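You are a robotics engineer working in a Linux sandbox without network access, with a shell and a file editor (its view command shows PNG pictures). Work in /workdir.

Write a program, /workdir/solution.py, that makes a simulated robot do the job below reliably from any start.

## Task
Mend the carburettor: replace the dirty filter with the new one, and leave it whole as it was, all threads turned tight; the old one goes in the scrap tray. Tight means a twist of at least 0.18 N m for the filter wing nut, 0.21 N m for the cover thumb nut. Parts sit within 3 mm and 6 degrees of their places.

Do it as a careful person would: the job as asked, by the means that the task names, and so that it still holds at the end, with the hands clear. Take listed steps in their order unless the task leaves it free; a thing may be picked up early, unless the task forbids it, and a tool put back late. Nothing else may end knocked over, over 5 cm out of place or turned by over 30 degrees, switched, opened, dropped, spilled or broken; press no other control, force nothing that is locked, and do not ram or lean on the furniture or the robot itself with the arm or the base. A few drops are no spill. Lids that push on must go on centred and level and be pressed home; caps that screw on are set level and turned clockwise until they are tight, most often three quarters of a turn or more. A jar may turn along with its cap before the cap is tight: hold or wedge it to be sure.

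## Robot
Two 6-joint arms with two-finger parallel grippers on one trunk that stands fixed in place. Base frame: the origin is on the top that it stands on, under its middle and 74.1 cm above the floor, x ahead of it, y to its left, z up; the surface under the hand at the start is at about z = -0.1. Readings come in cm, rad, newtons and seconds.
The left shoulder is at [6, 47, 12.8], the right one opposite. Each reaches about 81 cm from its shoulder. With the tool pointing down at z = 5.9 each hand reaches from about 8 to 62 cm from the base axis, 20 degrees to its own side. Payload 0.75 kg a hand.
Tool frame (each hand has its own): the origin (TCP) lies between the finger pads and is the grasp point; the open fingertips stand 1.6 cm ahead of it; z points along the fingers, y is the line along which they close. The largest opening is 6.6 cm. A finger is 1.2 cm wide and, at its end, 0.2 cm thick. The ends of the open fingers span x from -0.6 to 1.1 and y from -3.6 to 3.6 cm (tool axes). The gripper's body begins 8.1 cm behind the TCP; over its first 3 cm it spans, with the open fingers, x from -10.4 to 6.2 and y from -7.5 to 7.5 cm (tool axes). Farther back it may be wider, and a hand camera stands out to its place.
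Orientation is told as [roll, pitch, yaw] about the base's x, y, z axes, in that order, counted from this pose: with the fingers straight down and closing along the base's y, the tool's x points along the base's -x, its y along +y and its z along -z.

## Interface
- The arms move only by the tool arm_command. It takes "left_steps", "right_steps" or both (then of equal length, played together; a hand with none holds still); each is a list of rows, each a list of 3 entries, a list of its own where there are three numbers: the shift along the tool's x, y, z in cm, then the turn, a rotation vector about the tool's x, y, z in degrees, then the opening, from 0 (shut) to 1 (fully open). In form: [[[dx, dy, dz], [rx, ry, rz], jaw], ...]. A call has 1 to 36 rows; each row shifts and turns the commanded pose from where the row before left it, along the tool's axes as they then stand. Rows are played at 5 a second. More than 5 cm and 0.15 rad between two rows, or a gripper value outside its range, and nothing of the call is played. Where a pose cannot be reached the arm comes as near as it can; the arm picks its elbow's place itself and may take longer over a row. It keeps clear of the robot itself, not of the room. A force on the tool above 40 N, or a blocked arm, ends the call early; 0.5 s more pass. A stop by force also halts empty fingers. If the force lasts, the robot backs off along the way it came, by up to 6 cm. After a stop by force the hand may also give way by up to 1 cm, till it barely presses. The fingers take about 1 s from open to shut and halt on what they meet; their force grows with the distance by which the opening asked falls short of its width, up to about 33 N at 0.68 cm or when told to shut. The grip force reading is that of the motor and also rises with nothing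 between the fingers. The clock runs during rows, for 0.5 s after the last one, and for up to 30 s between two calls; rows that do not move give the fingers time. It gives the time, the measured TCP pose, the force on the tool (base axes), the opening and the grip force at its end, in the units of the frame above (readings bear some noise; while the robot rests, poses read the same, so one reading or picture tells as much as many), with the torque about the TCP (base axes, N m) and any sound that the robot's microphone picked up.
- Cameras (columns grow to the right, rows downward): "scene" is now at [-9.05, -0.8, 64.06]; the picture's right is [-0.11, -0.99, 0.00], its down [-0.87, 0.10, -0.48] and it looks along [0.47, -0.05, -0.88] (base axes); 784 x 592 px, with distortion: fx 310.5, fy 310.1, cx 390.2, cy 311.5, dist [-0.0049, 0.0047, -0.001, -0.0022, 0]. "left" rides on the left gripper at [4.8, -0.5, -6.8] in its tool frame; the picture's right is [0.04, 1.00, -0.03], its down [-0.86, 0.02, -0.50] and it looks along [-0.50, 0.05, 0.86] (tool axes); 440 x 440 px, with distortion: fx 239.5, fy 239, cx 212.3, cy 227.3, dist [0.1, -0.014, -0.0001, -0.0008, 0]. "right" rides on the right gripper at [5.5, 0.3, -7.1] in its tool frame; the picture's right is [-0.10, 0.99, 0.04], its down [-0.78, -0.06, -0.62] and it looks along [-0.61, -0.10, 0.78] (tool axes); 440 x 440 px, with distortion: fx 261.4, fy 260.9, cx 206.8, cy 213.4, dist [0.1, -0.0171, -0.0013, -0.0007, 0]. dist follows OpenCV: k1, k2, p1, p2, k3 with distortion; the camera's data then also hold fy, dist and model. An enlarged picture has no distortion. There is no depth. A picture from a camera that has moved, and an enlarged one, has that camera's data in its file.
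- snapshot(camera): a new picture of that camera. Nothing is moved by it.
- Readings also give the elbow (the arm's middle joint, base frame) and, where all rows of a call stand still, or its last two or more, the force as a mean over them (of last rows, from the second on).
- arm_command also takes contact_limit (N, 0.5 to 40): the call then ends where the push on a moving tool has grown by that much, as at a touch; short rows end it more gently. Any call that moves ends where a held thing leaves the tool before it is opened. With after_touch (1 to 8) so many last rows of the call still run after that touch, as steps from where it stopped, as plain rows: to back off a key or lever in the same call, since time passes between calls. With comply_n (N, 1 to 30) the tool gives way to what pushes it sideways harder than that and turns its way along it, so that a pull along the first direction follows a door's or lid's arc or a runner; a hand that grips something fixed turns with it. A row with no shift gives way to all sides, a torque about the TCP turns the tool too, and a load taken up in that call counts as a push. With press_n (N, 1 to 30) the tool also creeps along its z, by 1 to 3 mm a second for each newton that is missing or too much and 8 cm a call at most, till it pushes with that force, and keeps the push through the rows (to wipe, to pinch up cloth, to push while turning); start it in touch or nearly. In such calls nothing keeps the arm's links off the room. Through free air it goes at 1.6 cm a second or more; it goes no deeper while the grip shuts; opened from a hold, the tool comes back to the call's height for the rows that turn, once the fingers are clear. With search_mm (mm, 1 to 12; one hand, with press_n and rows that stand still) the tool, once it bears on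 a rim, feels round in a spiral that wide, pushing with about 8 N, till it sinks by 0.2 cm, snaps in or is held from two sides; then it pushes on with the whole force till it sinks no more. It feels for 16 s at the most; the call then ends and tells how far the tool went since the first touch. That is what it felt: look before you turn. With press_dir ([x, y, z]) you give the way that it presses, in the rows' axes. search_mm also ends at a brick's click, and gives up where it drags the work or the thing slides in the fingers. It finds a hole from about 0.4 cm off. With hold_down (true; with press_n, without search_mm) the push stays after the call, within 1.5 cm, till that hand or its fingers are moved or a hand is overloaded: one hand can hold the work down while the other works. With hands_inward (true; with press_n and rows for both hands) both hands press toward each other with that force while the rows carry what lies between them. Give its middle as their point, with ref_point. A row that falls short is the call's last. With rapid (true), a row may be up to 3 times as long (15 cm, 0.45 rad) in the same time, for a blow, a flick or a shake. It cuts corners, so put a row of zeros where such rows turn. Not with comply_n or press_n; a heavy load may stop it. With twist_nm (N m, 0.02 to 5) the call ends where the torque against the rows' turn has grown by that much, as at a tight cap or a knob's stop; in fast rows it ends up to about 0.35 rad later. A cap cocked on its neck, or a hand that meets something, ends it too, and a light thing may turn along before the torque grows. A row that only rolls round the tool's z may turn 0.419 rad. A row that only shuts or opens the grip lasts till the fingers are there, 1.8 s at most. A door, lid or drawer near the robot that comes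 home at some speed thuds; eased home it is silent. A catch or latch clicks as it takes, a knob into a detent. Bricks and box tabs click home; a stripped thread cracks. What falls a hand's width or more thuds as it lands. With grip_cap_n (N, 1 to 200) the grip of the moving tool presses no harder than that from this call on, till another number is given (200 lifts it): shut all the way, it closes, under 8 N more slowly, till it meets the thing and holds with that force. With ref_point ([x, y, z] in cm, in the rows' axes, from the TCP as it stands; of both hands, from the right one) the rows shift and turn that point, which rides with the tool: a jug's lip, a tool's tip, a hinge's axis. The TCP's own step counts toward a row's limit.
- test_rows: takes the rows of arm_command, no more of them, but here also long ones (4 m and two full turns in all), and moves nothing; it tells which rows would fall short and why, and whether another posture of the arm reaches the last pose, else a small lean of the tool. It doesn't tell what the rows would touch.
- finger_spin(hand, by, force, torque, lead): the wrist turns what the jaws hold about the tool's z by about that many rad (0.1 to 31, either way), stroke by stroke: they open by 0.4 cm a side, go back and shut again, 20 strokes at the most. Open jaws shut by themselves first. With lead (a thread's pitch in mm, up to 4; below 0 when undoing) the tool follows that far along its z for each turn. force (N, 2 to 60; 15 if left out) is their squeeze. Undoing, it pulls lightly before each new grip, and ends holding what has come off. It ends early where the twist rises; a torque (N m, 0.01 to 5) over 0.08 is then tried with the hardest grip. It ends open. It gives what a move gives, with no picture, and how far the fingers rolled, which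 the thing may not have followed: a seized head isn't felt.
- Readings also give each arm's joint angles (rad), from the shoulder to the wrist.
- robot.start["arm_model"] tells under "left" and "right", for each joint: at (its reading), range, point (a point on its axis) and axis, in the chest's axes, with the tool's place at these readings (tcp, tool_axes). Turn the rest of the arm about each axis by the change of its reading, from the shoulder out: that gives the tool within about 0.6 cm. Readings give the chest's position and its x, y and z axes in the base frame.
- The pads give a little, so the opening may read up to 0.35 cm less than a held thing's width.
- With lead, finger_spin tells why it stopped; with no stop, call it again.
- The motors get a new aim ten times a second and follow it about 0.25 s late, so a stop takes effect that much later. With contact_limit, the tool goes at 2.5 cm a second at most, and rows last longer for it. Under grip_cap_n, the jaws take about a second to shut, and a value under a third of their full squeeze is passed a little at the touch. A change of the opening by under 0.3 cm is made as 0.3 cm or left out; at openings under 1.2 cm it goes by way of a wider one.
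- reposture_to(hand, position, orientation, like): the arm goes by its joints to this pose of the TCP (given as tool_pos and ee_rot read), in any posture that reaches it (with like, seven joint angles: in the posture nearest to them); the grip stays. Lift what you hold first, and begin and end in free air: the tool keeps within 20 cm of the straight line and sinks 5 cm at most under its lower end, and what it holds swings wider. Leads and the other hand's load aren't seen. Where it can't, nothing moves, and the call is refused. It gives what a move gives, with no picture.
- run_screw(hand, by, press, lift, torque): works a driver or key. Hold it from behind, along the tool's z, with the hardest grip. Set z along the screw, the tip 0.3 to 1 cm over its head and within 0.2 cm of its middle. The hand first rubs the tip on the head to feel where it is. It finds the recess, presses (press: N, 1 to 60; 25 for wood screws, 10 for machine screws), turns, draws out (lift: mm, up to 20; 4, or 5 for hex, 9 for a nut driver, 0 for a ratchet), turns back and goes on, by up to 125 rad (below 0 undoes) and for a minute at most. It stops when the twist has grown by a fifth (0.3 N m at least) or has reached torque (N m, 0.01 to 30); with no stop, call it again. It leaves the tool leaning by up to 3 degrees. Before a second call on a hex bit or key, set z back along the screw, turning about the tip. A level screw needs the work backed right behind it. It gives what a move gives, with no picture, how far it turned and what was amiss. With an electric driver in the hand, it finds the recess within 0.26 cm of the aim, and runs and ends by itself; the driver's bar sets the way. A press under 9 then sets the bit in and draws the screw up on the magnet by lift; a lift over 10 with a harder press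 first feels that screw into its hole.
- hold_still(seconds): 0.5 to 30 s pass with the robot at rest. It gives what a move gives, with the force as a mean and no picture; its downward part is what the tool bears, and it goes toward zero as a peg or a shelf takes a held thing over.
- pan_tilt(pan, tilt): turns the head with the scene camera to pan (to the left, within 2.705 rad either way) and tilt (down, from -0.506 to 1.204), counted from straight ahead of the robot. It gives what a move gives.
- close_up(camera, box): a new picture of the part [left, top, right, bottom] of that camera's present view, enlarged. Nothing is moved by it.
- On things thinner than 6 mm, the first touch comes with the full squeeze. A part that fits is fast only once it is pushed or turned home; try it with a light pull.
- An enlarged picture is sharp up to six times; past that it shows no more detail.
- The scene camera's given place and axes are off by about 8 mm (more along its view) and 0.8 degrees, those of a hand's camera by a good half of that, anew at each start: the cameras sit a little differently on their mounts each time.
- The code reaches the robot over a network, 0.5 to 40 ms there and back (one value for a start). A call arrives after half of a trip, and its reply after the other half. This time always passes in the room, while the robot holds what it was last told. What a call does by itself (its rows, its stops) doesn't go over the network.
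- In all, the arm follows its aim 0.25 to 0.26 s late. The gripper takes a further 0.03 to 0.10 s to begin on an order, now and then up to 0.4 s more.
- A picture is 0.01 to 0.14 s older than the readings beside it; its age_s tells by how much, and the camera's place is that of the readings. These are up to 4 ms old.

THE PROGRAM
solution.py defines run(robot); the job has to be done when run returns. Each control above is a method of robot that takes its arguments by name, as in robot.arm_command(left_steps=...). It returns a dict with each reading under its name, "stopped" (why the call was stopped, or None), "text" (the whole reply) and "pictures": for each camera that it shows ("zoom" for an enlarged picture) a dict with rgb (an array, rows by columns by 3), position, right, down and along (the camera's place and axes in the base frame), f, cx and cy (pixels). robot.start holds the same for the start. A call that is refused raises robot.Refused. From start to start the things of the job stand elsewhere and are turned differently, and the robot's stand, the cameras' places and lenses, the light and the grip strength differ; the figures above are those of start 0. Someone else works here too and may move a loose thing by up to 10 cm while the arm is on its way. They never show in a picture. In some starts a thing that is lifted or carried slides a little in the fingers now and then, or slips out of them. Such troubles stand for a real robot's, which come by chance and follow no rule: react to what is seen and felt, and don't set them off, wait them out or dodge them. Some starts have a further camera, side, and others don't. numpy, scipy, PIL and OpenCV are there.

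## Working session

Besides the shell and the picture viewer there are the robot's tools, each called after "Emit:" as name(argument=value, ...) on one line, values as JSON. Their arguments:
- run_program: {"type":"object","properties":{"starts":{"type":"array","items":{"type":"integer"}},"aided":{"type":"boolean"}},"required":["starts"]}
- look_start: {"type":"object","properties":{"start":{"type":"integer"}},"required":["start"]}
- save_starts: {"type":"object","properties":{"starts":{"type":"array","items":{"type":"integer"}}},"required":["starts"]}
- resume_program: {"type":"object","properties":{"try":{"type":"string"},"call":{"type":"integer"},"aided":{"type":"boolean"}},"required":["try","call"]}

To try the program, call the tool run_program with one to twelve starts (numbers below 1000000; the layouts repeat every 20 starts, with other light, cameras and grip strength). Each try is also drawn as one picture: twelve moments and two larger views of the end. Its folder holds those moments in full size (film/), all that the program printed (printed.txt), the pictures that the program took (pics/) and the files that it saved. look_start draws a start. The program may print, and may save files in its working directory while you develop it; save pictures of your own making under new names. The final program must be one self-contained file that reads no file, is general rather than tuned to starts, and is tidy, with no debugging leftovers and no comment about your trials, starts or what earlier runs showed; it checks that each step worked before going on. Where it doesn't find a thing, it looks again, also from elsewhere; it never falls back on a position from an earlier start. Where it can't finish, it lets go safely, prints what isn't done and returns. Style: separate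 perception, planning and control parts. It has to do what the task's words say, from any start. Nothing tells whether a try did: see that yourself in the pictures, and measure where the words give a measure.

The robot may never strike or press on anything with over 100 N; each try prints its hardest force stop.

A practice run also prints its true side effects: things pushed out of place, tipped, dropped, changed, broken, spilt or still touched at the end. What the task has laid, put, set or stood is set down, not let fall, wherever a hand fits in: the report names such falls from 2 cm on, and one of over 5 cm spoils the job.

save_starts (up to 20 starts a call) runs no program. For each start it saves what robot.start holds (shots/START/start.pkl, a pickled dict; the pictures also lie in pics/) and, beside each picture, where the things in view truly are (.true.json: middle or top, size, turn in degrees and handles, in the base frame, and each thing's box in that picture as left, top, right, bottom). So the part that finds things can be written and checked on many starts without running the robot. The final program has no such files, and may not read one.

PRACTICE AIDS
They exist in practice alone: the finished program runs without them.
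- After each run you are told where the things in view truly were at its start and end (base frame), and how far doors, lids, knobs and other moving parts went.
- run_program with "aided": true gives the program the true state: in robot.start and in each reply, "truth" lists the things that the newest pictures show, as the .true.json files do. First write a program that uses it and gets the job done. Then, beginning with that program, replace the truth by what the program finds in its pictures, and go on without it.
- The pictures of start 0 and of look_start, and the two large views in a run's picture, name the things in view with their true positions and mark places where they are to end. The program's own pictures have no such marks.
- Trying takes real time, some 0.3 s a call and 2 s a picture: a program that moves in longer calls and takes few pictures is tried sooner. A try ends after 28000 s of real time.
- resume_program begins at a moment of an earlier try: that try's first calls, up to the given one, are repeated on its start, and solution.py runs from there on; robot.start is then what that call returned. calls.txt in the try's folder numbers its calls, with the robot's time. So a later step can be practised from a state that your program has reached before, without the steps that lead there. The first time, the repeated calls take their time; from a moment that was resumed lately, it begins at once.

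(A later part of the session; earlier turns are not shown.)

```bash
cd /workdir && cat src/20_perception.py
```

```text
# ======================================================================================
# Perception: shapes fitted to pictures
# ======================================================================================

HUES = {"red": (0, 24), "yellow": (42, 17), "blue": (215, 28)}
SURE = 0.4              # the least score of a sighting that is believed
COARSE, FINE = 24, 40   # steps of a search along the size of the sought thing

# How far a fit may shift and turn a thing along the base's axes.
STANDING = (2.0, 2.0, 0.1, 0.2 * DEG, 0.2 * DEG, 20 * DEG)
UPRIGHT = (2.0, 2.0, 3.0, 0.2 * DEG, 0.2 * DEG, 20 * DEG)
RESTING = (2.0, 2.0, 0.15, 1.5 * DEG, 1.5 * DEG, 20 * DEG)
ROUGHLY_STANDING = (2.0, 2.0, 1.0, 4 * DEG, 4 * DEG, 20 * DEG)
ON_THREAD = (0.2, 0.2, 1.0, 0.2 * DEG, 0.2 * DEG, 20 * DEG)
ON_STUD = (0.3, 0.3, 1.0, 3 * DEG, 3 * DEG, 20 * DEG)
IN_HAND = (0.5, 0.5, 0.2, 2 * DEG, 2 * DEG, 20 * DEG)


def given_pose(data):
    """The pose that the robot gives for a picture's camera."""
    axes = np.array([data["right"], data["down"], data["along"]]).T
    return pose(data["position"], Rotation.from_matrix(axes).as_rotvec())


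class Picture:
    """An undistorted picture with its camera's pose and what stands in front of the lens."""

    def __init__(self, data, camera, blockers=(), joints=None):
        self.rgb = data["rgb"].astype(np.float32)
        self.focal, self.centre = data["f"], np.array([data["cx"], data["cy"]])
        self.given, self.camera, self.eye = given_pose(data), camera, camera[:3, 3]
        self.blockers, self.joints = blockers, joints
        self.maps = {}

    def project(self, points, camera=None):
        camera = self.camera if camera is None else camera
        local = (points - camera[:3, 3]) @ camera[:3, :3]
        return local[..., :2] / np.maximum(local[..., 2:], 0.1) * self.focal + self.centre

    def pixels_per_cm(self, point):
        return self.focal / max((point - self.eye) @ self.camera[:3, 2], 1.0)

    def shows(self, points):
        pixels = self.project(points)
        shown = np.all((pixels > 2) & (pixels < np.array(self.rgb.shape[1::-1]) - 3), axis=1)
        for shape, place in self.blockers:
            shown &= ~shape.hides(apply(inverse(place), self.eye), apply(inverse(place), points))
        return shown

    def edge_map(self, blur):
        """Twice the edges' angle at each pixel as a complex number; its size nears 1 at a clear edge."""
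        blur = 1.3 ** round(np.log(max(blur, 0.7)) / np.log(1.3))
        if blur not in self.maps:
            dy, dx = np.gradient(cv2.GaussianBlur(self.rgb, (0, 0), blur) * blur, axis=(0, 1))
            doubled = np.sum((dx + 1j * dy) ** 2, axis=2)
            self.maps[blur] = np.pad(doubled / (np.abs(doubled) + 40), 1).astype(np.complex64)
        return self.maps[blur]

    def colour_map(self, colour):
        if colour not in self.maps:
            smooth = cv2.GaussianBlur(self.rgb, (0, 0), 1.0)
            hue, saturation, value = cv2.split(cv2.cvtColor(smooth, cv2.COLOR_RGB2HSV))
            if colour == "dark":
                found = value < 0.6 * np.percentile(value, 85)
            else:
                middle, spread = HUES[colour]
                found = (np.abs(wrap(hue - middle, 360)) < spread) & (saturation > 0.38) & (value > 25)
            self.maps[colour] = np.pad(found, 1)
        return self.maps[colour]

    def sample(self, padded_map, points):
        pixels = np.clip(self.project(points) + 1.5, 0, np.array(padded_map.shape[::-1]) - 1).astype(np.int32)
        return padded_map[pixels[..., 1], pixels[..., 0]]

    def outline(self, shape, place, count):
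        """The shape's edge points that show here, their normals in the picture, and their share of all."""
        points, spans = shape.outline(apply(inverse(place), self.eye), count)
        shown = self.shows(apply(place, points))
        points, spans = points[shown], spans[shown]
        along = self.project(apply(place, points + 0.01 * spans)) - self.project(apply(place, points))
        return points, along[:, ::-1] * (1, -1) / (norm(along)[:, None] + 1e-12), shown.mean()


@dataclass
class Sighting:
    """Where a shape was seen, how well it fits, and the edge points that say so."""
    place: np.ndarray
    score: float
    picture: Picture
    points: np.ndarray
    normals: np.ndarray
    pixels: np.ndarray

    def misfit(self, place, camera=None):
        return np.sum((self.picture.project(apply(place, self.points), camera) - self.pixels) * self.normals, axis=1)


def likeness(picture, shape, place, shifts, blur_cm, count):
    """How well the shape's edges and colours match the picture at each shift from the place, up to 1."""
    points, normals, share = picture.outline(shape, place, count)
    if share < 0.25 or len(points) < 8:
        return np.zeros(len(shifts))
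    edges = picture.edge_map(blur_cm * picture.pixels_per_cm(apply(place, shape.middle)))
    expected = (normals[:, 0] - 1j * normals[:, 1]) ** 2
    score = (picture.sample(edges, apply(place, points) + shifts[:, None]) @ expected).real / len(points)
    for colour, patch in shape.patches(apply(inverse(place), picture.eye)).items():
        patch = apply(place, patch)
        patch = patch[picture.shows(patch)]
        if len(patch) >= 3:
            coloured = picture.sample(picture.colour_map(colour), patch + shifts[:, None]).mean(axis=1)
            score *= np.minimum(0.3 + coloured, 1)
    return score * min(0.5 + share, 1)


def match_edges(picture, shape, place, reach):
    """Pair the shape's edge points with the picture's best edge within `reach` pixels across them."""
    points, normals, _ = picture.outline(shape, place, 260)
    pixels = picture.project(apply(place, points))
    if len(points) == 0:
        return points, normals, pixels
    across = np.arange(-reach - 2, reach + 2.1, 0.5)
    along = np.arange(-2, 3)[:, None, None] * normals[:, ::-1] * (1, -1)
    grid = ((pixels + along)[:, :, None] + across[:, None] * normals[:, None]).astype(np.float32)
    profiles = np.mean([cv2.remap(picture.rgb, g, None, cv2.INTER_LINEAR, borderMode=cv2.BORDER_REPLICATE)
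                        for g in grid], axis=0)
    slopes = norm(profiles[:, 4:] - profiles[:, :-4])
    before, here, after, across = slopes[:, :-2], slopes[:, 1:-1], slopes[:, 2:], across[3:-3]
    merit = (here >= before) & (here > after)
    best = np.arange(len(points)), (merit * here / (here + 25) * np.exp(-(across / reach) ** 2)).argmax(axis=1)
    clear = merit[best] & (here[best] > 5)
    fraction = (after - before)[best] / (4 * (2 * here - before - after)[best] + 1e-6)
    pixels = pixels + (across[best[1]] + fraction)[:, None] * normals
    return points[clear], normals[clear], pixels[clear]


def refine(picture, shape, guess, freedom, slack):
    """Fit the shape's pose to the edges near the guess; `freedom` is how far each coordinate may go."""
    pivot = pose(shape.middle)
    scale = picture.pixels_per_cm(apply(guess, shape.middle))

    def placed(x):
        return nudged(guess @ pivot, *np.split(x * freedom, 2)) @ inverse(pivot)

    x = np.zeros(6)
    for reach in np.maximum(slack * scale * np.array([1.0, 0.7, 0.45, 0.25, 0.15]), 2.5):
        sighting = Sighting(guess, 0.0, picture, *match_edges(picture, shape, placed(x), reach))
        if len(sighting.points) < 15:
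            return sighting
        slope = jacobian(lambda v: sighting.misfit(placed(v)), x)
        for _ in range(5):
            misfit = sighting.misfit(placed(x))
            weighted = slope.T / (1 + (misfit / (0.25 * reach)) ** 2) / reach ** 2
            x = x - np.linalg.solve(weighted @ slope + np.eye(6), weighted @ misfit + x)
    score = likeness(picture, shape, placed(x), np.zeros((1, 3)), shape.size / 140, 200)[0]
    return replace(sighting, place=placed(x), score=score)


def spins(shape, place, step):
    """The place turned about the vertical in all the ways that look different."""
    upright = abs(place[2, 2]) > 0.99
    period, pivot = (shape.period, place[:3, 3]) if upright else (2 * np.pi, shape.footing(place))
    count = int(np.ceil(period * shape.size / 3 / step)) or 1
    return [pose(pivot, period * i / count * UP) @ pose(-pivot) @ place for i in range(count)]


def locate(picture, shape, guess, radius, freedom=STANDING, fineness=COARSE, heights=(0.0,), turned=True, allowed=None,
           least=SURE):
    """The best sighting of the shape within `radius` of the guess, or None.

    `allowed` may tell for an array of foot positions which of them are possible.
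    """
    step = shape.size / fineness
    tile = min(radius, 0.12 * norm(guess[:3, 3] - picture.eye))
    ticks = np.arange(-np.ceil(tile / step), np.ceil(tile / step) + 1) * step
    shifts = np.array(list(itertools.product(ticks, ticks, heights)))
    ticks = np.arange(-round(radius / tile / 2 - 1e-6), round(radius / tile / 2 - 1e-6) + 1) * 2 * tile
    candidates = []
    for x, y in itertools.product(ticks, ticks):
        centre = nudged(guess, (x, y, 0))
        usable = shifts[norm(shifts[:, :2] + (x, y)) <= radius + step]
        if allowed:
            usable = usable[allowed(centre[:3, 3] + usable)]
        for place in (spins(shape, centre, step) if turned else [centre]) if len(usable) else ():
            scores = likeness(picture, shape, place, usable, 0.5 * step, 90)
            scores *= 1 - 0.1 * norm(usable[:, :2] + (x, y)) / (radius + step)
            candidates.append((scores.max(), nudged(place, usable[scores.argmax()])))
    candidates.sort(key=lambda candidate: -candidate[0])
    sightings = [refine(picture, shape, place, np.array(freedom), 1.5 * step)
                 for score, place in candidates[:5] if score > max(0.1, 0.75 * candidates[0][0])]
    return max((s for s in sightings if s.score > least), key=lambda s: s.score, default=None)


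def locate_lost(picture, part, footing, radius, enough=1.0, **options):
    """The best sighting of a part near the footing, whether it stands or has tumbled over; or None.

    The search ends at the first way of resting that scores `enough`.
    """
    best = None
    for rest in part.rests(footing):
        sighting = locate(picture, part.shape, rest, radius, RESTING, **options)
        if sighting and (best is None or sighting.score > best.score + 0.02):
            best = sighting
        if best and best.score >= enough:
            break
    return best


class Camera:
    """Takes enlarged pictures of chosen spots."""

    def __init__(self, robot, name, data):
        self.robot, self.name = robot, name
        self.focal, self.centre = data["f"], np.array([data["cx"], data["cy"]])
        self.size = np.array(data["rgb"].shape[1::-1])

    def close_up(self, camera, point, radius):
        local = apply(inverse(camera), point)
        depth = max(local[2], 1.0)
        half = np.clip(self.focal * radius * norm(local) / depth ** 2 / self.size[1], 1 / 12, 1 / 2) * self.size
        middle = np.clip(local[:2] / depth * self.focal + self.centre, half, self.size - half)
        box = [int(round(v)) for v in (*(middle - half), *(middle + half))]
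        return self.robot.close_up(camera=self.name, box=box)["pictures"]["zoom"]


class SceneCamera(Camera):
    """The camera on the mast; `shift` brings what it sees into line with the arms."""

    def __init__(self, robot):
        super().__init__(robot, "scene", robot.start["pictures"]["scene"])
        self.given, self.shift = given_pose(robot.start["pictures"]["scene"]), np.zeros(3)

    def turn(self, pan, tilt):
        """Turn the head and take a picture of all that it sees."""
        self.robot.pan_tilt(pan=pan, tilt=tilt)
        return self.look(np.zeros(3), np.inf)

    def look(self, point, radius, blockers=()):
        data = self.close_up(pose(self.shift) @ self.given, point, radius)
        self.given = given_pose(data)
        return Picture(data, pose(self.shift) @ self.given, blockers)


def calibrate(kinematics, mount, sightings, touch=None):
    """Fit an arm's joint offsets and its camera's seat to sightings of the closed carburettor.

    `touch` are the joints at which the fingertips touched its top.
    Returns the carburettor's place and each sighting's median misfit in pixels.
    """
    spread = np.r_[np.array([1, 1, 4, 4, 3]) * DEG, [0.4] * 3, [0.6 * DEG] * 3, [3.0] * 3]
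    first = sightings[0].place[:3, 3]
    yaws = [bearing(sighting.place[:, 0]) for sighting in sightings]

    def adopt(x):
        offsets, seat, lean, moved = np.split(x * spread, [5, 8, 11])
        kinematics.offsets = np.r_[0, offsets]
        kinematics.camera_error = mount @ pose(seat, lean) @ inverse(mount)
        foot = first + moved
        return foot, [s.misfit(pose(foot, yaw * UP), kinematics.true_camera(s.picture.joints, s.picture.given))
                      for s, yaw in zip(sightings, yaws)]

    def residuals(x, softness):
        foot, misfits = adopt(x)
        misfit = np.concatenate(misfits)
        gap = 0 if touch is None else apply(kinematics.true_pose(touch), FINGERTIPS)[2] - foot[2] - CARBURETTOR.height
        return np.r_[0.5 * misfit / (1 + (misfit / softness) ** 2) ** 0.4, x, gap / 0.002]

    x = np.zeros(len(spread))
    for softness in (50.0, 1.0):
        x = least_squares(residuals, x, args=(softness,), max_nfev=20).x
    foot, misfits = adopt(x)
    return pose(foot, yaws[-1] * UP), [np.median(np.abs(misfit)) for misfit in misfits]
```

```bash
cd /workdir && cat src/30_planning.py
```

```text
# ======================================================================================
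# Planning: what is where, clear hand poses, routes and carries
# ======================================================================================

OPEN = 6.6   # the fingers' widest gap
PADS = 0.9   # how far ahead of the TCP the middle of a grip lies
BENCH = np.array([20.0, 0.0, 0.0])   # the middle of the table before the robot
MARGINS = (0.7, -0.3)   # to the oversized obstacles: as a rule, and at a pinch
ROLLS = np.arange(-160, 161, 20) * DEG
TILTS = np.array([0, 10, 20, -10, 30, -20, -30, 45, -45]) * DEG

MAST = [Solid(cylinder(4.7, -1, 10, sides=12)),
        Solid(np.vstack([lathe((2.4, 8), sides=12), lathe((2.4, 55), sides=12) + (-14, 0, 0)]))]
ARM_BASE = Solid(cylinder(9.0, -14, 4, sides=12))
EASEL = Solid(slab([(-0.5, 0), (14.5, 27), (20, 27), (20, 0)], 43))
PLATE = Solid(cylinder(7.7, 0, 1.1, sides=12))
BODY = Solid(cylinder(5.3, 0, 9.4, sides=12))
STUD = Solid(cylinder(1.0, 0, STUD_HEIGHT, sides=12))
BULKS = {part: [Solid(cylinder(1.03 * norm(part.shape.corners[:, :2]).max(), 0, part.shape.height, sides=12))]
         for part in (THUMB_NUT, COVER, WING_NUT, DIRTY_FILTER, NEW_FILTER)}
BULKS[TRAY] = [Solid(wall * (side, side, 1)) for side in (-1, 1)
               for wall in (box(0.6, 11, 3.2) + (6.2, 0, 0), box(13, 0.6, 3.2) + (0, 5.2, 0))]


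def hand_pose(position, yaw, tilt=0.0):
    """A pose with the fingers closing level; they point down, and by `tilt` along the yaw."""
    return pose(position, yaw * UP) @ about_y(np.pi - tilt)


def yaw_and_tilt(tool):
    yaw = bearing(tool[:, 1]) - np.pi / 2
    return yaw, np.arctan2(tool[:3, 2] @ heading(yaw), -tool[2, 2])


def hover_pose(tool):
    """From here the hand looks at a part before it closes in to the given pose."""
    return nudged(tool @ pose(-3 * UP), 2 * UP)


def hand_spheres(gap):
    """Spheres (x, y, z, radius) that fill the gripper, in the tool's frame."""
    sections = ((1.3, -0.35, 0.35, 0.3), (0, -0.6, 0.6, 0.45), (-2, -1.0, 1.0, 0.8), (-4, -1.3, 1.4, 1.1),
                (-6.3, -1.6, 2.1, 1.3))
    fingers = [(x, side * (gap / 2 + r), z, r) for z, left, right, r in sections
               for x in (left, right) for side in (-1, 1)]
    rail = [(x, y, -9.7, 1.8) for x in (-1, 1) for y in (-6, -3, 0, 3, 6)]
    camera_and_motor = [(5.3, 0, -7.2, 1.5), (3.2, 0, -8.5, 1.2), (-8, 0, -12.6, 3.2), (-4.5, 0, -12.5, 2.4)]
    return np.array(fingers + rail + camera_and_motor + [(0, 0, z, 4.0) for z in (-13.5, -17, -20.5)])


@dataclass(frozen=True)
class Pick:
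    """How the hand comes to a part."""
    part: Part
    grip: Grip
    yaw: float
    tilt: float = 0.0

    def tool(self, place, aloft=0.0):
        """The hand's pose for gripping the part at this place, so far aloft, with the fingertips off the ground."""
        point = apply(place, self.grip.height * UP)
        depth = (FINGERTIPS[2] - PADS) * np.cos(self.tilt) + 0.6 * abs(np.sin(self.tilt))
        point[2] = max(point[2], self.part.shape.footing(place)[2] - aloft + depth + 0.05)
        return hand_pose(point, self.yaw, self.tilt) @ pose(-PADS * UP)

    def aligned(self, place):
        """The pick turned to the nearest yaw that the grip allows at this place."""
        if lies(place):
            wanted = bearing(place[:, 2])
        else:
            wanted = self.yaw if self.grip.yaw is None else bearing(place[:, 0]) + self.grip.yaw
        return replace(self, yaw=self.yaw + wrap(wanted - self.yaw, np.pi))


def lies(place):
    return abs(place[2, 2]) < 0.8


@dataclass(frozen=True)
class Site:
    """Where a part is taken from or put."""
    footing: np.ndarray
    lift: float = 3.0      # how far it must rise there to be free
    on_stud: bool = False
    lying: bool = False    # whether it is put on its side
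    yaw: float = 0.0       # of the hand that puts it

    def tool(self, part, hold):
        """The hand's pose for having a part here that it holds like that."""
        yaw, tilt = yaw_and_tilt(inverse(hold))
        turned = about_z(self.yaw) @ about_y(self.lying * np.sign(tilt) * np.pi / 2) @ about_z(-yaw)
        return part.shape.resting(self.footing, turned) @ inverse(hold)


@dataclass
class World:
    """What is known of the bench. A thing that is not held is fitted, has a place or is missing."""
    shoulders: list
    carburettor: np.ndarray = None
    leaflet: np.ndarray = None
    fitted: list = field(default_factory=list)
    places: dict = field(default_factory=dict)
    misses: dict = field(default_factory=dict)   # for a thing, where it was lost and where it was sought in vain

    @property
    def axis(self):
        """Where the stud's axis meets the table."""
        return self.carburettor[:3, 3]

    def seat(self, part):
        return pose(self.axis + part.seat * UP)

    def place_of(self, part):
        return self.seat(part) if part in self.fitted else self.places[part]

    def remove(self, part):
        self.places.pop(part, None)
        self.fitted = [other for other in self.fitted if other is not part]

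    def miss(self, part, position):
        self.misses.setdefault(part, []).append(self.under(position))
        self.remove(part)

    def under(self, point):
        return np.r_[point[:2], self.axis[2]]

    def stud_site(self, part):
        return Site(self.axis + part.seat * UP, STUD_HEIGHT + 1.2 - part.seat, on_stud=True)

    def tray_site(self):
        return Site(apply(self.places[TRAY], 0.35 * UP), 4.5)

    def site_at(self, part, place):
        footing = part.shape.footing(place)
        return self.stud_site(part) if norm(self.under(footing) - self.axis) < 2 else Site(footing)

    def in_tray(self, part):
        local = apply(inverse(self.places[TRAY]), part.shape.footing(self.places[part]))
        return bool(np.all(np.abs(local) < (4.5, 3.5, 1.5)))

    def before_leaflet(self, points):
        local = apply(inverse(self.leaflet), points)
        return (local[:, 0] < 0) | (np.abs(local[:, 1]) > 25)

    def from_shoulders(self, points):
        return norm(points[:, None, :2] - np.array(self.shoulders)[:, :2]).min(axis=1)

    def on_bench(self, points):
        clear_of_robot = (points[:, 0] > -10) & (self.from_shoulders(points) > 11) & (norm(points[:, :2]) > 4.5)
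        return clear_of_robot & self.before_leaflet(points)

    def may_lie(self, part, points):
        """At which of these points a thing can be: on the bench, and not where it has been missed twice."""
        misses = sum(norm((points - miss)[:, :2]) < 2 for miss in self.misses.get(part, []))
        return self.on_bench(points) & (misses < 2)

    def tiles(self, near, radius):
        """The middles of discs that cover the bench, the nearest first."""
        steps = 1.35 * radius * np.array(sorted(itertools.product(range(-5, 6), range(-5, 6), [0]), key=norm))
        others = near + steps[1:]
        return [near, *others[self.on_bench(others) & (norm(others - BENCH) < 45)]]

    def obstacles(self, ignore=()):
        """(solid, place) pairs of everything but the ignored things; the stud stands for all that is on it."""
        found = [(solid, np.eye(4)) for solid in MAST] + [(ARM_BASE, pose(s)) for s in self.shoulders]
        if self.carburettor is not None:
            found += [(EASEL, self.leaflet)]
            found += [(solid, self.carburettor) for solid in (PLATE, BODY, STUD) if solid not in ignore]
        things = [*self.places, *(() if STUD in ignore else self.fitted)]
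        return found + [(solid, self.place_of(part)) for part in things if part not in ignore for solid in BULKS[part]]

    def blockers(self, sought):
        """(shape, place) pairs of what may hide the sought thing."""
        others = [part for part in (*self.places, *self.fitted) if part not in (sought, TRAY)]
        return [(part.shape, self.place_of(part)) for part in others] + [(BARE_STUD, self.carburettor)]


class Planner:
    """Plans for one arm among fixed obstacles; `load` are points of what it holds, in the tool's frame."""

    ROUTE_LEAN = 15 * DEG

    def __init__(self, kinematics, obstacles, gap=OPEN, load=()):
        self.kinematics = kinematics
        self.planes = np.vstack([solid.planes @ inverse(place) for solid, place in obstacles])
        self.firsts = np.cumsum([0] + [len(solid.planes) for solid, _ in obstacles[:-1]])
        self.spheres = np.vstack([hand_spheres(gap)] + [(*point, 0.0) for point in load])

    def distances(self, points):
        heights = points @ self.planes[:, :3].T + self.planes[:, 3]
        return np.maximum.reduceat(heights, self.firsts, axis=1).min(axis=1)

    def clearance(self, tool):
        q = self.kinematics.true_joints(tool)
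        forearm = heading(q[0]) * np.sin(q[1] + q[2]) + UP * np.cos(q[1] + q[2])
        arm = apply(tool, -Kinematics.HAND * UP) - np.outer((6, 12, 18), forearm)
        distances = self.distances(np.vstack([apply(tool, self.spheres[:, :3]), arm]))
        return (distances - np.r_[self.spheres[:, 3], 4, 4, 3]).min()

    def room(self, tools, most_lean=0.0):
        """The least clearance of these poses; minus infinity if one is out of reach."""
        least = np.inf
        for tool in tools:
            tool = self.kinematics.within_reach(tool, most_lean)
            if tool is None:
                return -np.inf
            least = min(least, self.clearance(tool))
        return least

    def polar(self, tool):
        """A pose as radius and bearing from the shoulder, height, roll against that bearing, and tilt."""
        yaw, tilt = yaw_and_tilt(tool)
        out = self.kinematics.outward(tool[:3, 3])
        return np.array([norm(tool[:2, 3] - self.kinematics.shoulder[:2]), out, tool[2, 3], wrap(yaw - out), tilt])

    def waypoint(self, radius, out, height, roll, tilt):
        """The pose with these polar coordinates, leant and drawn in as far as the arm needs; or None."""
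        for nearer in np.arange(radius, radius - 20, -1.0):
            position = self.kinematics.shoulder * (1, 1, 0) + nearer * heading(out) + height * UP
            tool = self.kinematics.within_reach(hand_pose(position, out + roll, tilt), self.ROUTE_LEAN)
            if tool is not None:
                return tool
        return None

    def path(self, corners, margins):
        """Poses from corner to corner, or None if a stretch comes nearer to something than its margin."""
        path = []
        for a, b, margin in zip(corners, corners[1:], margins):
            change = b - a
            steps = max(norm(change[:3] * (1, max(a[0], b[0]), 1)) / 1.8, np.abs(change[3:]).max() / 0.11)
            for corner in np.linspace(a, b, int(np.ceil(steps)) + 1)[1:]:
                path.append(self.waypoint(*corner))
                if path[-1] is None or self.clearance(path[-1]) < margin:
                    return None
        return path

    def route(self, start, goal):
        """Poses along a clear way: up, round the shoulder (drawn in if need be), and down."""
        first, last = self.polar(start), self.polar(goal)
        tight = np.array([self.clearance(start), self.clearance(goal)]) - 0.6
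        ways = []
        if norm(start[:3, 3] - goal[:3, 3]) < 3 and np.abs(first - last)[3:].max() < 0.5:
            ways.append(([first, last], [min(2.5, *tight)]))
        for margin, drawn_in, rise in itertools.product((2.5, 1.2, 0.3), (np.inf, 36, 27), (0, 2, 4, 7, 10, 15, 22)):
            up, down = (np.r_[end[:2], max(first[2], last[2]) + rise, end[3:]] for end in (first, last))
            inner = [np.r_[min(top[0], drawn_in), top[1:]] for top in (up, down)]
            leaving, arriving = np.minimum(tight, margin)
            ways.append(([first, up, *inner, down, last], [leaving, margin, margin, margin, arriving]))
        for corners, margins in ways:
            path = self.path(corners, margins)
            if path is not None:
                return path
        raise Trouble("no clear way for the arm")

    def ranked(self, options, tools, site, lean, margin):
        """The options whose hand poses will do for taking or putting a part at the site, the best first."""
        merits = []
        for tool in tools:
            room = self.room([nudged(tool, site.lift * UP), hover_pose(tool), tool], lean)
            roll = abs(self.polar(tool)[3])
            merits.append(min(room, 3.5) - 0.4 * roll if room > margin and roll < 150 * DEG else -np.inf)
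        return [options[index] for index in np.argsort(merits)[::-1] if merits[index] > -np.inf]

    def stroke(self, part, seat):
        """The widest span of yaws through which the hand can turn a nut on its seat."""
        yaws = self.kinematics.outward(seat[:3, 3]) + ROLLS
        clear = {yaw: self.room([Pick(part, part.grips[0], yaw).tool(seat)], part.lean) > 1.2 for yaw in yaws}
        longest = max((list(run) for free, run in itertools.groupby(yaws, clear.get) if free), key=len, default=[0.0])
        if longest[-1] - longest[0] < np.pi - 1e-6:
            raise Trouble(f"no room to turn the {part.name}")
        return longest[0], longest[-1]

    def viewpoints(self, mount, point, spots, tilts, count):
        """Hand poses, as unlike as can be, in which the point lies at one of these spots of the camera's frame."""
        tools = []
        for roll, tilt, spot in itertools.product(ROLLS[1::2], tilts, spots):
            tool = hand_pose((0, 0, 0), self.kinematics.outward(point) + roll, tilt)
            tool[:3, 3] = point - apply(tool @ mount, spot)
            if self.room([tool]) > 4.0 and abs(self.polar(tool)[3]) < ROLLS[-1]:
                tools.append(tool)
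        if not tools:
            return []
        joints = np.array([self.kinematics.true_joints(tool) for tool in tools]) * (3, 2, 1, 2, 2, 0.8)
        chosen = [norm(joints - np.median(joints, axis=0)).argmin()]
        while len(chosen) < min(count, len(tools)):
            chosen.append(norm(joints[:, None] - joints[chosen]).min(axis=1).argmax())
        return [tools[index] for index in chosen]


class Reach:
    """Tells how one arm can take and put parts in the world as it stands, with a margin to all else."""

    def __init__(self, kinematics, world, margin=MARGINS[0]):
        self.kinematics, self.world, self.margin = kinematics, world, margin

    def planner(self, *ignore):
        return Planner(self.kinematics, self.world.obstacles(ignore))

    def ranked(self, options, tools, part, site):
        planner = self.planner(part, PLATE, STUD if site.on_stud else None)
        return planner.ranked(options, tools, site, part.lean * site.on_stud, self.margin)

    def picks(self, part, place, grip, tilt):
        """The picks with this grip and tilt that will do, the best first."""
        yaws = self.kinematics.outward(place[:3, 3]) + ROLLS
        picks = [Pick(part, grip, yaw, tilt).aligned(place) for yaw in yaws]
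        picks = list({round(wrap(pick.yaw), 3): pick for pick in picks}.values())
        return self.ranked(picks, [pick.tool(place) for pick in picks], part, self.world.site_at(part, place))

    def stud_picks(self, part):
        """The picks with the least tilt of the hand for a part on the stud, the best first."""
        for tilt in TILTS:
            picks = self.picks(part, self.world.seat(part), replace(part.grips[0], yaw=None), tilt)
            if picks:
                return picks
        raise Trouble(f"no room to get at the {part.name}")

    def put(self, part, hold, site):
        """The site with the best yaw for putting a part there that is held like that, or None."""
        tilt = abs(yaw_and_tilt(site.tool(part, hold))[1])
        if tilt > (55 if not site.on_stud else 7 if part.pitch else 35) * DEG:
            return None
        sites = [replace(site, yaw=yaw) for yaw in self.kinematics.outward(site.footing) + ROLLS]
        return next(iter(self.ranked(sites, [option.tool(part, hold) for option in sites], part, site)), None)

    def free_sites(self, part, lying=False):
        """Bare places on the table between the arms with room round them, the handiest first."""
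        world = self.world
        spots = np.array(list(itertools.product(np.arange(6, 41, 3.0), np.arange(-36, 37, 3.0), [world.axis[2]])))
        room = self.planner(part).distances(spots + 0.5 * UP) - part.shape.size / 2
        cost = norm(spots - world.under(world.axis + self.kinematics.shoulder) / 2) + 3 * np.maximum(7.5 - room, 0)
        usable = (room > 3.5) & (world.from_shoulders(spots) > 23)
        return [Site(spot, lying=lying) for spot in spots[usable][cost[usable].argsort()]]

    def parking(self, part, hold):
        """The handiest free site for a part that is held like that."""
        for free in self.free_sites(part) + self.free_sites(part, lying=True):
            site = self.put(part, hold, free)
            if site:
                return site
        raise Trouble(f"no free spot for the {part.name}")


@dataclass
class Carry:
    """One arm's taking of a part and putting it at a site, where it then has `place`."""
    reach: Reach
    pick: Pick
    site: Site
    place: np.ndarray


def carries(reaches, part, place, sites):
    """All ways to carry a part from its place to one of the sites, those with the least tilt of the hand first."""
    holds = []
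    for grip, tilt, reach in itertools.product(part.grips[-1:] if lies(place) else part.grips, TILTS, reaches):
        for pick in reach.picks(part, place, grip, tilt)[:2 if lies(place) else 1]:
            hold = inverse(pick.tool(place)) @ place
            slant = abs(yaw_and_tilt(inverse(hold))[1])
            if slant <= grip.most_tilt:
                holds.append((round(max(abs(tilt), slant) + 0.2 * (tilt < 0) + (not grip.firm), 1), reach, pick, hold))
    for _, reach, pick, hold in sorted(holds, key=lambda entry: entry[0]):
        for site in sites:
            site = reach.put(part, hold, site) if pick.grip.firm or not site.on_stud else None
            if site:
                yield Carry(reach, pick, site, site.tool(part, hold) @ hold)


def plan_carry(reaches, finishers, part, place, goal, stops):
    """The first carry of a way to the goal with so many stops on the table, or None.

    One of the finishers makes the last carry, and the part stands upright for it.
    """
    if stops == 0:
        return next(carries(finishers, part, place, [goal]), None)
    options = carries(reaches, part, place, finishers[0].free_sites(part, lying=stops > 1))
    return next((carry for carry in itertools.islice(options, 300)
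                 if plan_carry(reaches, finishers, part, carry.place, goal, stops - 1)), None)
```

```bash
cd /workdir && cat src/40_control.py src/45_skills.py
```

```text
# ======================================================================================
# Control: the moves of one arm
# ======================================================================================

class Arm:
    """Drives one arm by its joints, leading each by its sag and its friction."""

    SLIDING_LEAD = np.array([5.0, 10.5, 8.5, 1.5, 1.5, 5.0]) * 1e-3
    NUDGING_LEAD = np.array([4.5, 8.5, 6.0, 0.0, 0.0, 3.5]) * 1e-3
    CLOSE_ENOUGH = np.array([5.0, 8.0, np.inf, np.inf, np.inf, 30.0]) * 1e-3
    TOUCH = 8.0   # N read when the hand bears on something
    LOW = 0.25    # how far under its goal the hand may stay
    MOST_LEAN = 20 * DEG

    def __init__(self, robot, name):
        self.robot, self.name = robot, name
        start = robot.start
        self.kinematics = Kinematics(np.add(start["arm_model"][name]["point"][1], start["chest position"]).round(1))
        self.read(start)
        self.camera = Camera(robot, name, start["pictures"][name])
        self.mount = inverse(self.kinematics.nominal_pose(self.joints)) @ given_pose(start["pictures"][name])
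        self.guess_aim()
        self.jaw = 1.0
        self.part, self.hold = None, None   # the held part and its pose in the tool's frame

    # ---- readings

    def read(self, reply):
        def reading(key):
            return np.array(reply[f"{self.name}_{key}"], float)

        side, crank = (-1 if self.name == "left" else 1), Kinematics.ELBOW_CRANK
        angles = reading("joint angles")[[0, 1, 3, 4, 5, 6]] * (side, 1, 1, side, 1, side) + (0, crank, -crank, 0, 0, 0)
        tool = pose(reading("tool_pos"), Rotation.from_euler("xyz", reading("ee_rot")).as_rotvec()) @ about_y(np.pi)

        def disagreement(q):
            difference = inverse(tool) @ self.kinematics.nominal_pose(q)
            return np.r_[q - angles, difference[:3, 3] / 25, turn_of(difference)]

        self.joints = angles - np.linalg.lstsq(jacobian(disagreement, angles), disagreement(angles), rcond=None)[0]
        self.force, self.twist, self.gap = reading("ft_force"), reading("moment")[2], float(reading("finger_gap"))

    @property
    def tool(self):
        return self.kinematics.true_pose(self.joints)

    @property
    def height(self):
        return self.tool[2, 3]

    def look(self, point, radius, blockers=()):
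        data = self.camera.close_up(self.tool @ self.kinematics.camera_error @ self.mount, point, radius)
        camera = self.kinematics.true_camera(self.joints, given_pose(data))
        return Picture(data, camera, [(fingers_shape(self.gap), self.tool), *blockers], self.joints)

    # ---- aims

    @staticmethod
    def sag(q):
        upper, fore = np.sin(q[1]), np.sin(q[1] + q[2])
        return np.array([0, -13 * upper - 10 * fore, -12.3 * fore, 0, 0, 0]) * 1e-3

    @property
    def lead(self):
        return self.aim - self.sag(self.joints) - self.joints

    def guess_aim(self):
        """After a stop the robot holds the arm where it is, with an aim that is only roughly known."""
        self.aim, self.aim_known = self.joints + self.sag(self.joints), False
        self.commanded = self.kinematics.nominal_pose(self.aim)

    def play(self, aims, expected=None, **options):
        """Send aims for the joints as rows. True if they were stopped for the expected reason."""
        for first in range(0, len(aims), 36):
            rows = []
            for aim in aims[first:first + 36]:
                step = inverse(self.commanded) @ self.kinematics.nominal_pose(aim)
                shift, turn = step[:3, 3].round(2), (turn_of(step) / DEG).round(2)   # as the robot rounds them
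                rows.append([shift.tolist(), turn.tolist(), self.jaw])
                self.aim, self.commanded = aim, self.commanded @ pose(shift, turn * DEG)
            reply = self.robot.arm_command(**{f"{self.name}_steps": rows}, **options)
            self.read(reply)
            stop = reply["stopped"]
            if stop:
                self.guess_aim()
            if self.part and (self.gap < 0.15 or "left the tool" in (stop or "")):
                part, self.part = self.part, None
                raise Dropped(part, self.tool[:3, 3])
            if stop and expected is not None and expected in stop:
                return True
            if stop and "left the tool" not in stop:
                raise Trouble(stop)
            if stop:
                break
        return False

    def anchor(self):
        """In free air, give the robot an absolute aim, so that the relative rows count from a known one."""
        aim = np.clip(self.aim, Kinematics.LOWEST, Kinematics.HIGHEST)
        target = self.kinematics.nominal_pose(aim) @ about_y(np.pi)
        self.read(self.robot.reposture_to(hand=self.name, position=target[:3, 3].tolist(),
                                          orientation=Rotation.from_matrix(target[:3, :3]).as_euler("xyz").tolist()))
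        self.aim, self.aim_known, self.commanded = aim, True, self.kinematics.nominal_pose(aim)

    def relax(self):
        self.play([self.joints + self.sag(self.joints)])

    # ---- moves

    def follow(self, path):
        """Go through these poses as far as they are within reach."""
        lead, last, aims = self.lead, self.joints, []
        for wanted in path:
            tool = self.kinematics.within_reach(wanted, self.MOST_LEAN)
            if tool is None:
                break
            goal = self.kinematics.true_joints(tool)
            step = inverse(self.kinematics.true_pose(last)) @ tool
            for q in np.linspace(last, goal, 2 + int(max(norm(step[:3, 3]) / 2.5, norm(turn_of(step)) / 0.1)))[1:]:
                lead = np.clip(lead + 4 * (q - last), -self.SLIDING_LEAD, self.SLIDING_LEAD)
                aims.append(q + self.sag(q) + lead)
                last = q
        self.play(aims)

    def glide(self, goal, step=0.7):
        start = self.tool
        change = inverse(start) @ goal
        shares = np.linspace(0, 1, 2 + int(norm(change[:3, 3]) / step))[1:]
        self.follow([start @ pose(change[:3, 3] * share, turn_of(change) * share) for share in shares])

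    def settle(self, goal, across, over, point=(0, 0, PADS)):
        """Nudge the joints until this point of the tool is within `across` of the goal's and at most `over` above it.

        With `over` None only the wrist is used, so that a downward push is kept.
        """
        leant = self.kinematics.within_reach(goal, self.MOST_LEAN)
        target, joints = apply(goal, point), self.kinematics.true_joints(goal if leant is None else leant)
        for attempt in range(16):
            error = target - apply(self.tool, point)
            lenience = 1 + 0.06 * attempt
            level = over is None or error[2] < self.LOW and (-error[2] < over * lenience or self.force[2] > self.TOUCH)
            if level and norm(error[:2]) < across * lenience:
                return
            slope = jacobian(lambda q: apply(self.kinematics.true_pose(q), point), self.joints)
            change, lead = np.zeros(6), self.lead
            if over is not None:
                change = np.where(np.abs(joints - self.joints) > self.CLOSE_ENOUGH, joints - self.joints, 0)
                rise = (error - slope @ change)[2]
                change[2] = rise / slope[2, 2] if rise > self.LOW or -rise > over and not level else 0
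                lead[:3] *= np.where(change[:3] == 0, 0.7, 1)
            wrist = np.linalg.lstsq(slope[:2, 3:5], (error - slope @ change)[:2], rcond=None)[0]
            change[3:5] = np.where(np.abs(wrist) * Kinematics.HAND > 0.6 * across, np.clip(wrist, -0.03, 0.03), 0)
            way = np.sign(change)
            lead = np.where(way == 0, lead, way * np.maximum(way * lead - 0.4 * np.abs(change), self.NUDGING_LEAD))
            self.play([self.joints + self.sag(self.joints) + change + np.clip(lead, -0.03, 0.03)])
            if norm(self.force) > 22:
                return

    def lower(self, goal, beyond, narrows=()):
        """Step straight down to the goal and at most `beyond` past it. True if the hand comes to bear on something.

        `narrows` are pairs of a rise over the goal and a point of the tool that is centred with care near that rise.
        """
        rise = self.height - goal[2, 3]
        while rise > -beyond:
            distances = [(abs(rise - level - 0.3), point) for level, point in narrows]
            distance, point = min(distances, key=lambda pair: pair[0], default=(np.inf, None))
            rise -= 0.2 if distance < 0.7 or rise < 0.8 else 0.5
            self.glide(nudged(goal, rise * UP))
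            if narrows:
                self.settle(goal, 0.06 if distance < 0.7 else 0.18, None, point)
            if self.force[2] > self.TOUCH and self.height - goal[2, 3] - rise > 0.15:
                return True
        return False

    def roll(self, angle, step=20 * DEG, **options):
        """Turn the hand about its own axis, clockwise from above. True if a twist stopped it."""
        turns = np.linspace(0, angle, 1 + int(np.ceil(abs(angle) / step)))[1:]
        return self.play([self.aim + (0, 0, 0, 0, 0, turn) for turn in turns], "torque", **options)

    def wind_up(self, twist, end):
        """Turn on in small steps until this twist is read or the wrist is at `end`. Returns the greatest twist."""
        peak = self.twist
        for _ in range(30):
            if peak > twist or self.joints[5] > end:
                break
            self.roll(2 * DEG)
            peak = max(peak, self.twist)
        return peak

    def tug(self):
        """Pull lightly upward. True if the held part comes along."""
        height = self.height
        self.glide(nudged(self.tool, 0.7 * UP))
        if self.height > height + 0.35:
            return True
        self.relax()
        return False

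    def feel_in(self):
        """Let the robot feel round under a light push until the held part sinks."""
        self.play([self.aim] * 5, "", press_n=6, search_mm=5)
        self.guess_aim()
        self.anchor()

    # ---- fingers

    def open(self, gap=OPEN):
        self.part, self.jaw = None, min(gap / OPEN, 1.0)
        self.play([self.aim])

    def shut(self, force):
        self.jaw = 0.0
        self.play([self.aim], grip_cap_n=force)


class Worker:
    """What one arm can do at the bench."""

    REST = (24, 0, 18)   # from the shoulder: clear of the bench and of the mast camera's view
    VIEWS = ((0, -1, 13), (0, -3, 17), (-5, -3, 16), (5, -3, 16), (0, 2, 24))   # in the camera's frame
    TIGHT = 0.36         # N m: the twist that the nuts get, well over the least that is asked

    def __init__(self, arm, world):
        self.arm, self.world = arm, world
        self.reach = Reach(arm.kinematics, world)

    # ---- going and looking

    def travel(self, goal):
        arm = self.arm
        if not arm.aim_known:
            arm.anchor()
        load = apply(arm.hold, BULKS[arm.part][0].corners) if arm.part else ()
        arm.follow(Planner(arm.kinematics, self.world.obstacles(), arm.gap, load).route(arm.tool, goal))

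    def rest(self):
        self.travel(hand_pose(self.arm.kinematics.shoulder + self.REST, 0))

    def look(self, part, guess, radius):
        """A picture of the hand's camera in which to seek a thing near the guess."""
        middle = apply(guess, part.shape.middle)
        return self.arm.look(middle, 0.65 * part.shape.size + radius, self.world.blockers(part))

    def sight(self, part, guess, radius, **options):
        """Where the hand's camera sees a thing near the guess, or None."""
        sighting = locate(self.look(part, guess, radius), part.shape, guess, radius, fineness=FINE, **options)
        return sighting and sighting.place

    def sight_loose(self, part):
        """Bring the place of a thing on the table up to date, and return it."""
        world, guess = self.world, self.world.places[part]
        if part in world.misses:
            sighting = locate_lost(self.look(part, guess, 2), part, world.under(part.shape.footing(guess)), 2,
                                   fineness=FINE, heights=(0, 0.3, 0.6))
            place = sighting and sighting.place
        else:
            place = self.sight(part, guess, 2, turned=not lies(guess))
        if place is None:
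            world.miss(part, guess[:3, 3])
            raise Trouble(f"the {part.name} is not where it was")
        world.places[part] = place
        world.misses.pop(part, None)
        return place

    def sight_fitted(self, part):
        """Where a part sits on the stud, or None."""
        seat = self.world.seat(part)
        if part.pitch:
            heights = np.arange(-0.3, STUD_HEIGHT - part.seat + 0.2, 0.12)
            return self.sight(part, seat, 0.2, freedom=ON_THREAD, heights=heights, least=0.35)
        return self.sight(part, seat, 0.4, freedom=ON_STUD, heights=np.arange(-0.3, 1.7, 0.15), least=0.35)

    def seek_on_stud(self, part):
        """Look for a part on the stud, from several sides if need be. Returns its place or None."""
        for pick in self.reach.stud_picks(part)[:9:3]:
            self.travel(hover_pose(pick.tool(self.world.seat(part))))
            place = self.sight_fitted(part)
            if place is not None:
                return place
        return None

    def inspect(self, part):
        """The place of a part that should be on the stud."""
        place = self.seek_on_stud(part)
        if place is None:
            self.world.miss(part, self.world.axis)
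            raise Trouble(f"the {part.name} is not to be seen on the stud")
        return place

    def is_seated(self, part):
        place = self.inspect(part)
        return norm(place[:3, 3] - self.world.seat(part)[:3, 3]) < 0.35 and norm(place[:2, 2]) < 3 * DEG

    def lookouts(self, spot):
        """Hand poses from which its camera looks down on a spot of the table."""
        tilts = np.array([-15, 0, 15]) * DEG
        return self.reach.planner().viewpoints(self.arm.mount, spot, [(0, -5, 24), (0, -7, 33)], tilts, 3)

    # ---- calibrating

    def calibrate(self, views):
        """Calibrate the arm on the closed carburettor. Returns where it finds that, and its sightings."""
        arm, place, sightings = self.arm, self.world.carburettor, []
        top, tilts = self.world.axis + 17 * UP, np.arange(-15, 46, 15) * DEG
        for tool in self.reach.planner().viewpoints(arm.mount, top, self.VIEWS, tilts, 2 * views):
            self.travel(tool)
            doubt = 1.5 if len(sightings) > 2 else 4.0
            picture = arm.look(apply(place, 16 * UP), 6 + doubt)
            sighting = locate(picture, CARBURETTOR, place, doubt, ROUGHLY_STANDING, FINE,
                              heights=np.linspace(-0.5, 0.5, 5) * doubt, least=0.55)
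            if sighting:
                sightings.append(sighting)
                place, errors = calibrate(arm.kinematics, arm.mount, sightings)
                while max(errors) > 2 and len(sightings) > 1:
                    del sightings[np.argmax(errors)]
                    place, errors = calibrate(arm.kinematics, arm.mount, sightings)
                if len(sightings) == views:
                    break
        if len(sightings) < 4:
            raise Trouble(f"the {arm.name} hand's camera does not make out the carburettor")
        return place, sightings

    def touch_top(self):
        """Touch the thumb nut with the shut fingers; returns the joints at the touch."""
        arm, top = self.arm, self.world.axis + CARBURETTOR.height * UP
        goal = hand_pose(top, self.reach.stud_picks(THUMB_NUT)[0].yaw) @ pose(-FINGERTIPS)
        above = nudged(goal, 3 * UP)
        self.travel(above)
        arm.shut(FULL_GRIP)
        if not arm.lower(nudged(goal, 0.5 * UP), 2.0):
            raise Trouble("the thumb nut is not to be felt")
        arm.relax()
        touch = arm.joints
        arm.glide(above)
        arm.open()
        return touch

    # ---- taking

    def clasp(self, pick, place, aloft=0.0):
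        arm, part, tool = self.arm, pick.part, pick.tool(place, aloft)
        arm.glide(tool)
        arm.settle(tool, *((0.04, 0.08) if part.pitch else (0.12, 0.15)))
        arm.shut(pick.grip.force)
        if abs(arm.gap - pick.grip.width) > 0.3:
            raise Trouble(f"the fingers missed the {part.name}")
        arm.part, arm.hold = part, inverse(arm.tool) @ place

    def lift(self):
        """Lift the held part clear of where it stands."""
        arm, part, place = self.arm, self.arm.part, self.arm.tool @ self.arm.hold
        site = self.world.site_at(part, place)
        goal = nudged(arm.tool, (site.footing - part.shape.footing(place) + site.lift) * UP)
        for extra in (0, 0.5, 1.0):
            if arm.height < goal[2, 3] - 0.5:
                arm.glide(nudged(goal, extra * UP), 0.4)
        if arm.height < goal[2, 3] - 0.5:
            raise Trouble(f"the {part.name} does not come up")
        self.world.remove(part)

    def take(self, pick):
        """Take a part and lift it. False if it turns out to lie otherwise than the pick was planned for."""
        world, part = self.world, pick.part
        planned = pick.tool(world.place_of(part))
        self.travel(hover_pose(planned))
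        if part in world.fitted:
            place = self.sight_fitted(part)
            if place is None:
                place = self.inspect(part)
                self.travel(hover_pose(planned))
        else:
            place = self.sight_loose(part)
            pick = pick.aligned(place)
            change = inverse(planned) @ pick.tool(place)
            if norm(change[:3, 3]) > 0.7 or norm(turn_of(change)) > 15 * DEG:
                return False
        self.clasp(pick, place)
        self.lift()
        return True

    def check_hold(self):
        """See whether the held part has slid in the fingers."""
        arm = self.arm
        place = self.sight(arm.part, arm.tool @ arm.hold, 0.8, freedom=IN_HAND, heights=np.arange(-4, 3) * 0.2,
                           turned=False)
        if place is not None:
            arm.hold = inverse(arm.tool) @ place

    # ---- putting

    def carry_to(self, site):
        """Bring the held part over a site. Returns the hand's pose for having it there."""
        arm = self.arm
        self.travel(nudged(site.tool(arm.part, arm.hold), site.lift * UP))
        self.check_hold()
        return site.tool(arm.part, arm.hold)

    def let_go(self):
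        self.arm.relax()
        self.arm.open()
        self.arm.glide(hover_pose(self.arm.tool))

    def set_down(self, site):
        arm, part = self.arm, self.arm.part
        goal = self.carry_to(site)
        if not arm.lower(goal, 1.8) or abs(arm.height - goal[2, 3]) > 1.1:
            raise Trouble(f"the {part.name} does not come to stand")
        self.world.places[part] = nudged(goal @ arm.hold, (arm.tool - goal)[:3, 3] * (1, 1, 0))
        self.let_go()

    def park(self):
        """Set the held part down on a free spot of the table."""
        self.set_down(self.reach.parking(self.arm.part, self.arm.hold))

    def slip_on(self, site, slack):
        """Lower the held part onto the stud until it rests within `slack` of its seat."""
        arm, part = self.arm, self.arm.part
        goal = self.carry_to(site)
        if part.pitch and (norm(arm.hold[:2, 3]) > 0.4 or norm(arm.hold[:2, 2]) > 8 * DEG):
            raise Trouble(f"the {part.name} has slid in the fingers")
        arm.settle(nudged(goal, (site.lift - 0.5) * UP), 0.06, 0.2, apply(arm.hold, part.holes[0] * UP))
        for _ in range(3):
            arm.lower(goal, 0.8, [(STUD_HEIGHT - part.seat - hole, apply(arm.hold, hole * UP)) for hole in part.holes])
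            self.check_hold()
            if (arm.tool @ arm.hold)[2, 3] < site.footing[2] + slack:
                return
            goal = site.tool(part, arm.hold)
            arm.feel_in()
        raise Trouble(f"the {part.name} does not go down on the stud")

    def fit(self, site):
        self.slip_on(site, 0.35)
        self.world.fitted.append(self.arm.part)
        self.let_go()

    # ---- nuts

    def strokes(self, part, way):
        """Grip the nut on the stud again and again; yields how far it may then be turned (`way` 1 is clockwise)."""
        arm, seat, grip = self.arm, self.world.seat(part), part.turning_grip(way)
        end, start = self.reach.planner(STUD).stroke(part, seat)[::way]
        place = self.inspect(part)
        rise, spin = place[2, 3] - seat[2, 3], bearing(place[:, 0])
        for _ in range(24):
            aloft = max(rise, 0)
            place = nudged(seat, aloft * UP, spin * UP)
            pick = Pick(part, grip, start if grip.yaw is None else start - way * np.pi / 2).aligned(place)
            arm.roll(arm.kinematics.true_joints(pick.tool(place))[5] - arm.joints[5])
            self.clasp(pick, place, aloft)
            before = arm.joints[5]
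            yield pick.yaw - end
            if arm.gap < grip.width - 0.3:
                raise Trouble(f"the fingers slid off the {part.name}")
            turned = arm.joints[5] - before
            rise, spin = rise - part.pitch * turned / (2 * np.pi), spin - turned
            arm.relax()
            arm.open(5.3)
        raise Trouble(f"the {part.name} turns without end")

    def unscrew(self, part):
        for angle in self.strokes(part, -1):
            self.arm.roll(angle, 12 * DEG, twist_nm=0.8)
            if self.arm.tug():
                return self.lift()

    def start_thread(self):
        """Set the held nut on the stud and turn it until the thread holds it."""
        arm, part = self.arm, self.arm.part
        end, start = self.reach.planner(STUD).stroke(part, self.world.seat(part))
        for _ in range(3):
            self.slip_on(replace(self.world.stud_site(part), yaw=start), 1.3)
            self.world.fitted.append(part)
            arm.roll(start - end, 8 * DEG, twist_nm=0.2)
            if not arm.tug():
                return self.let_go()
            self.lift()
        raise Trouble(f"the thread of the {part.name} does not take")

    def tighten(self, part):
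        """Run a nut down until it stops, then twist it tight; the twist of the free run counts as friction."""
        arm, free_run = self.arm, []
        for angle in self.strokes(part, 1):
            end = arm.joints[5] + angle
            if not arm.roll(angle - 20 * DEG, 6 * DEG, twist_nm=0.2):
                free_run.append(abs(arm.twist))
                if len(free_run) == 1 and arm.tug():
                    self.lift()
                    raise Trouble(f"the {part.name} is not on the thread")
                continue
            friction = np.median(free_run) if free_run else 0.15
            if arm.wind_up(self.TIGHT + friction, end) - friction > 0.8 * self.TIGHT:
                return self.let_go()

    # ---- after a trouble

    def back_off(self):
        """Get the hand into free air. It keeps a loose part that it holds."""
        if self.arm.part is None or self.arm.part in self.world.fitted:
            self.let_go()
        else:
            self.lift()
```

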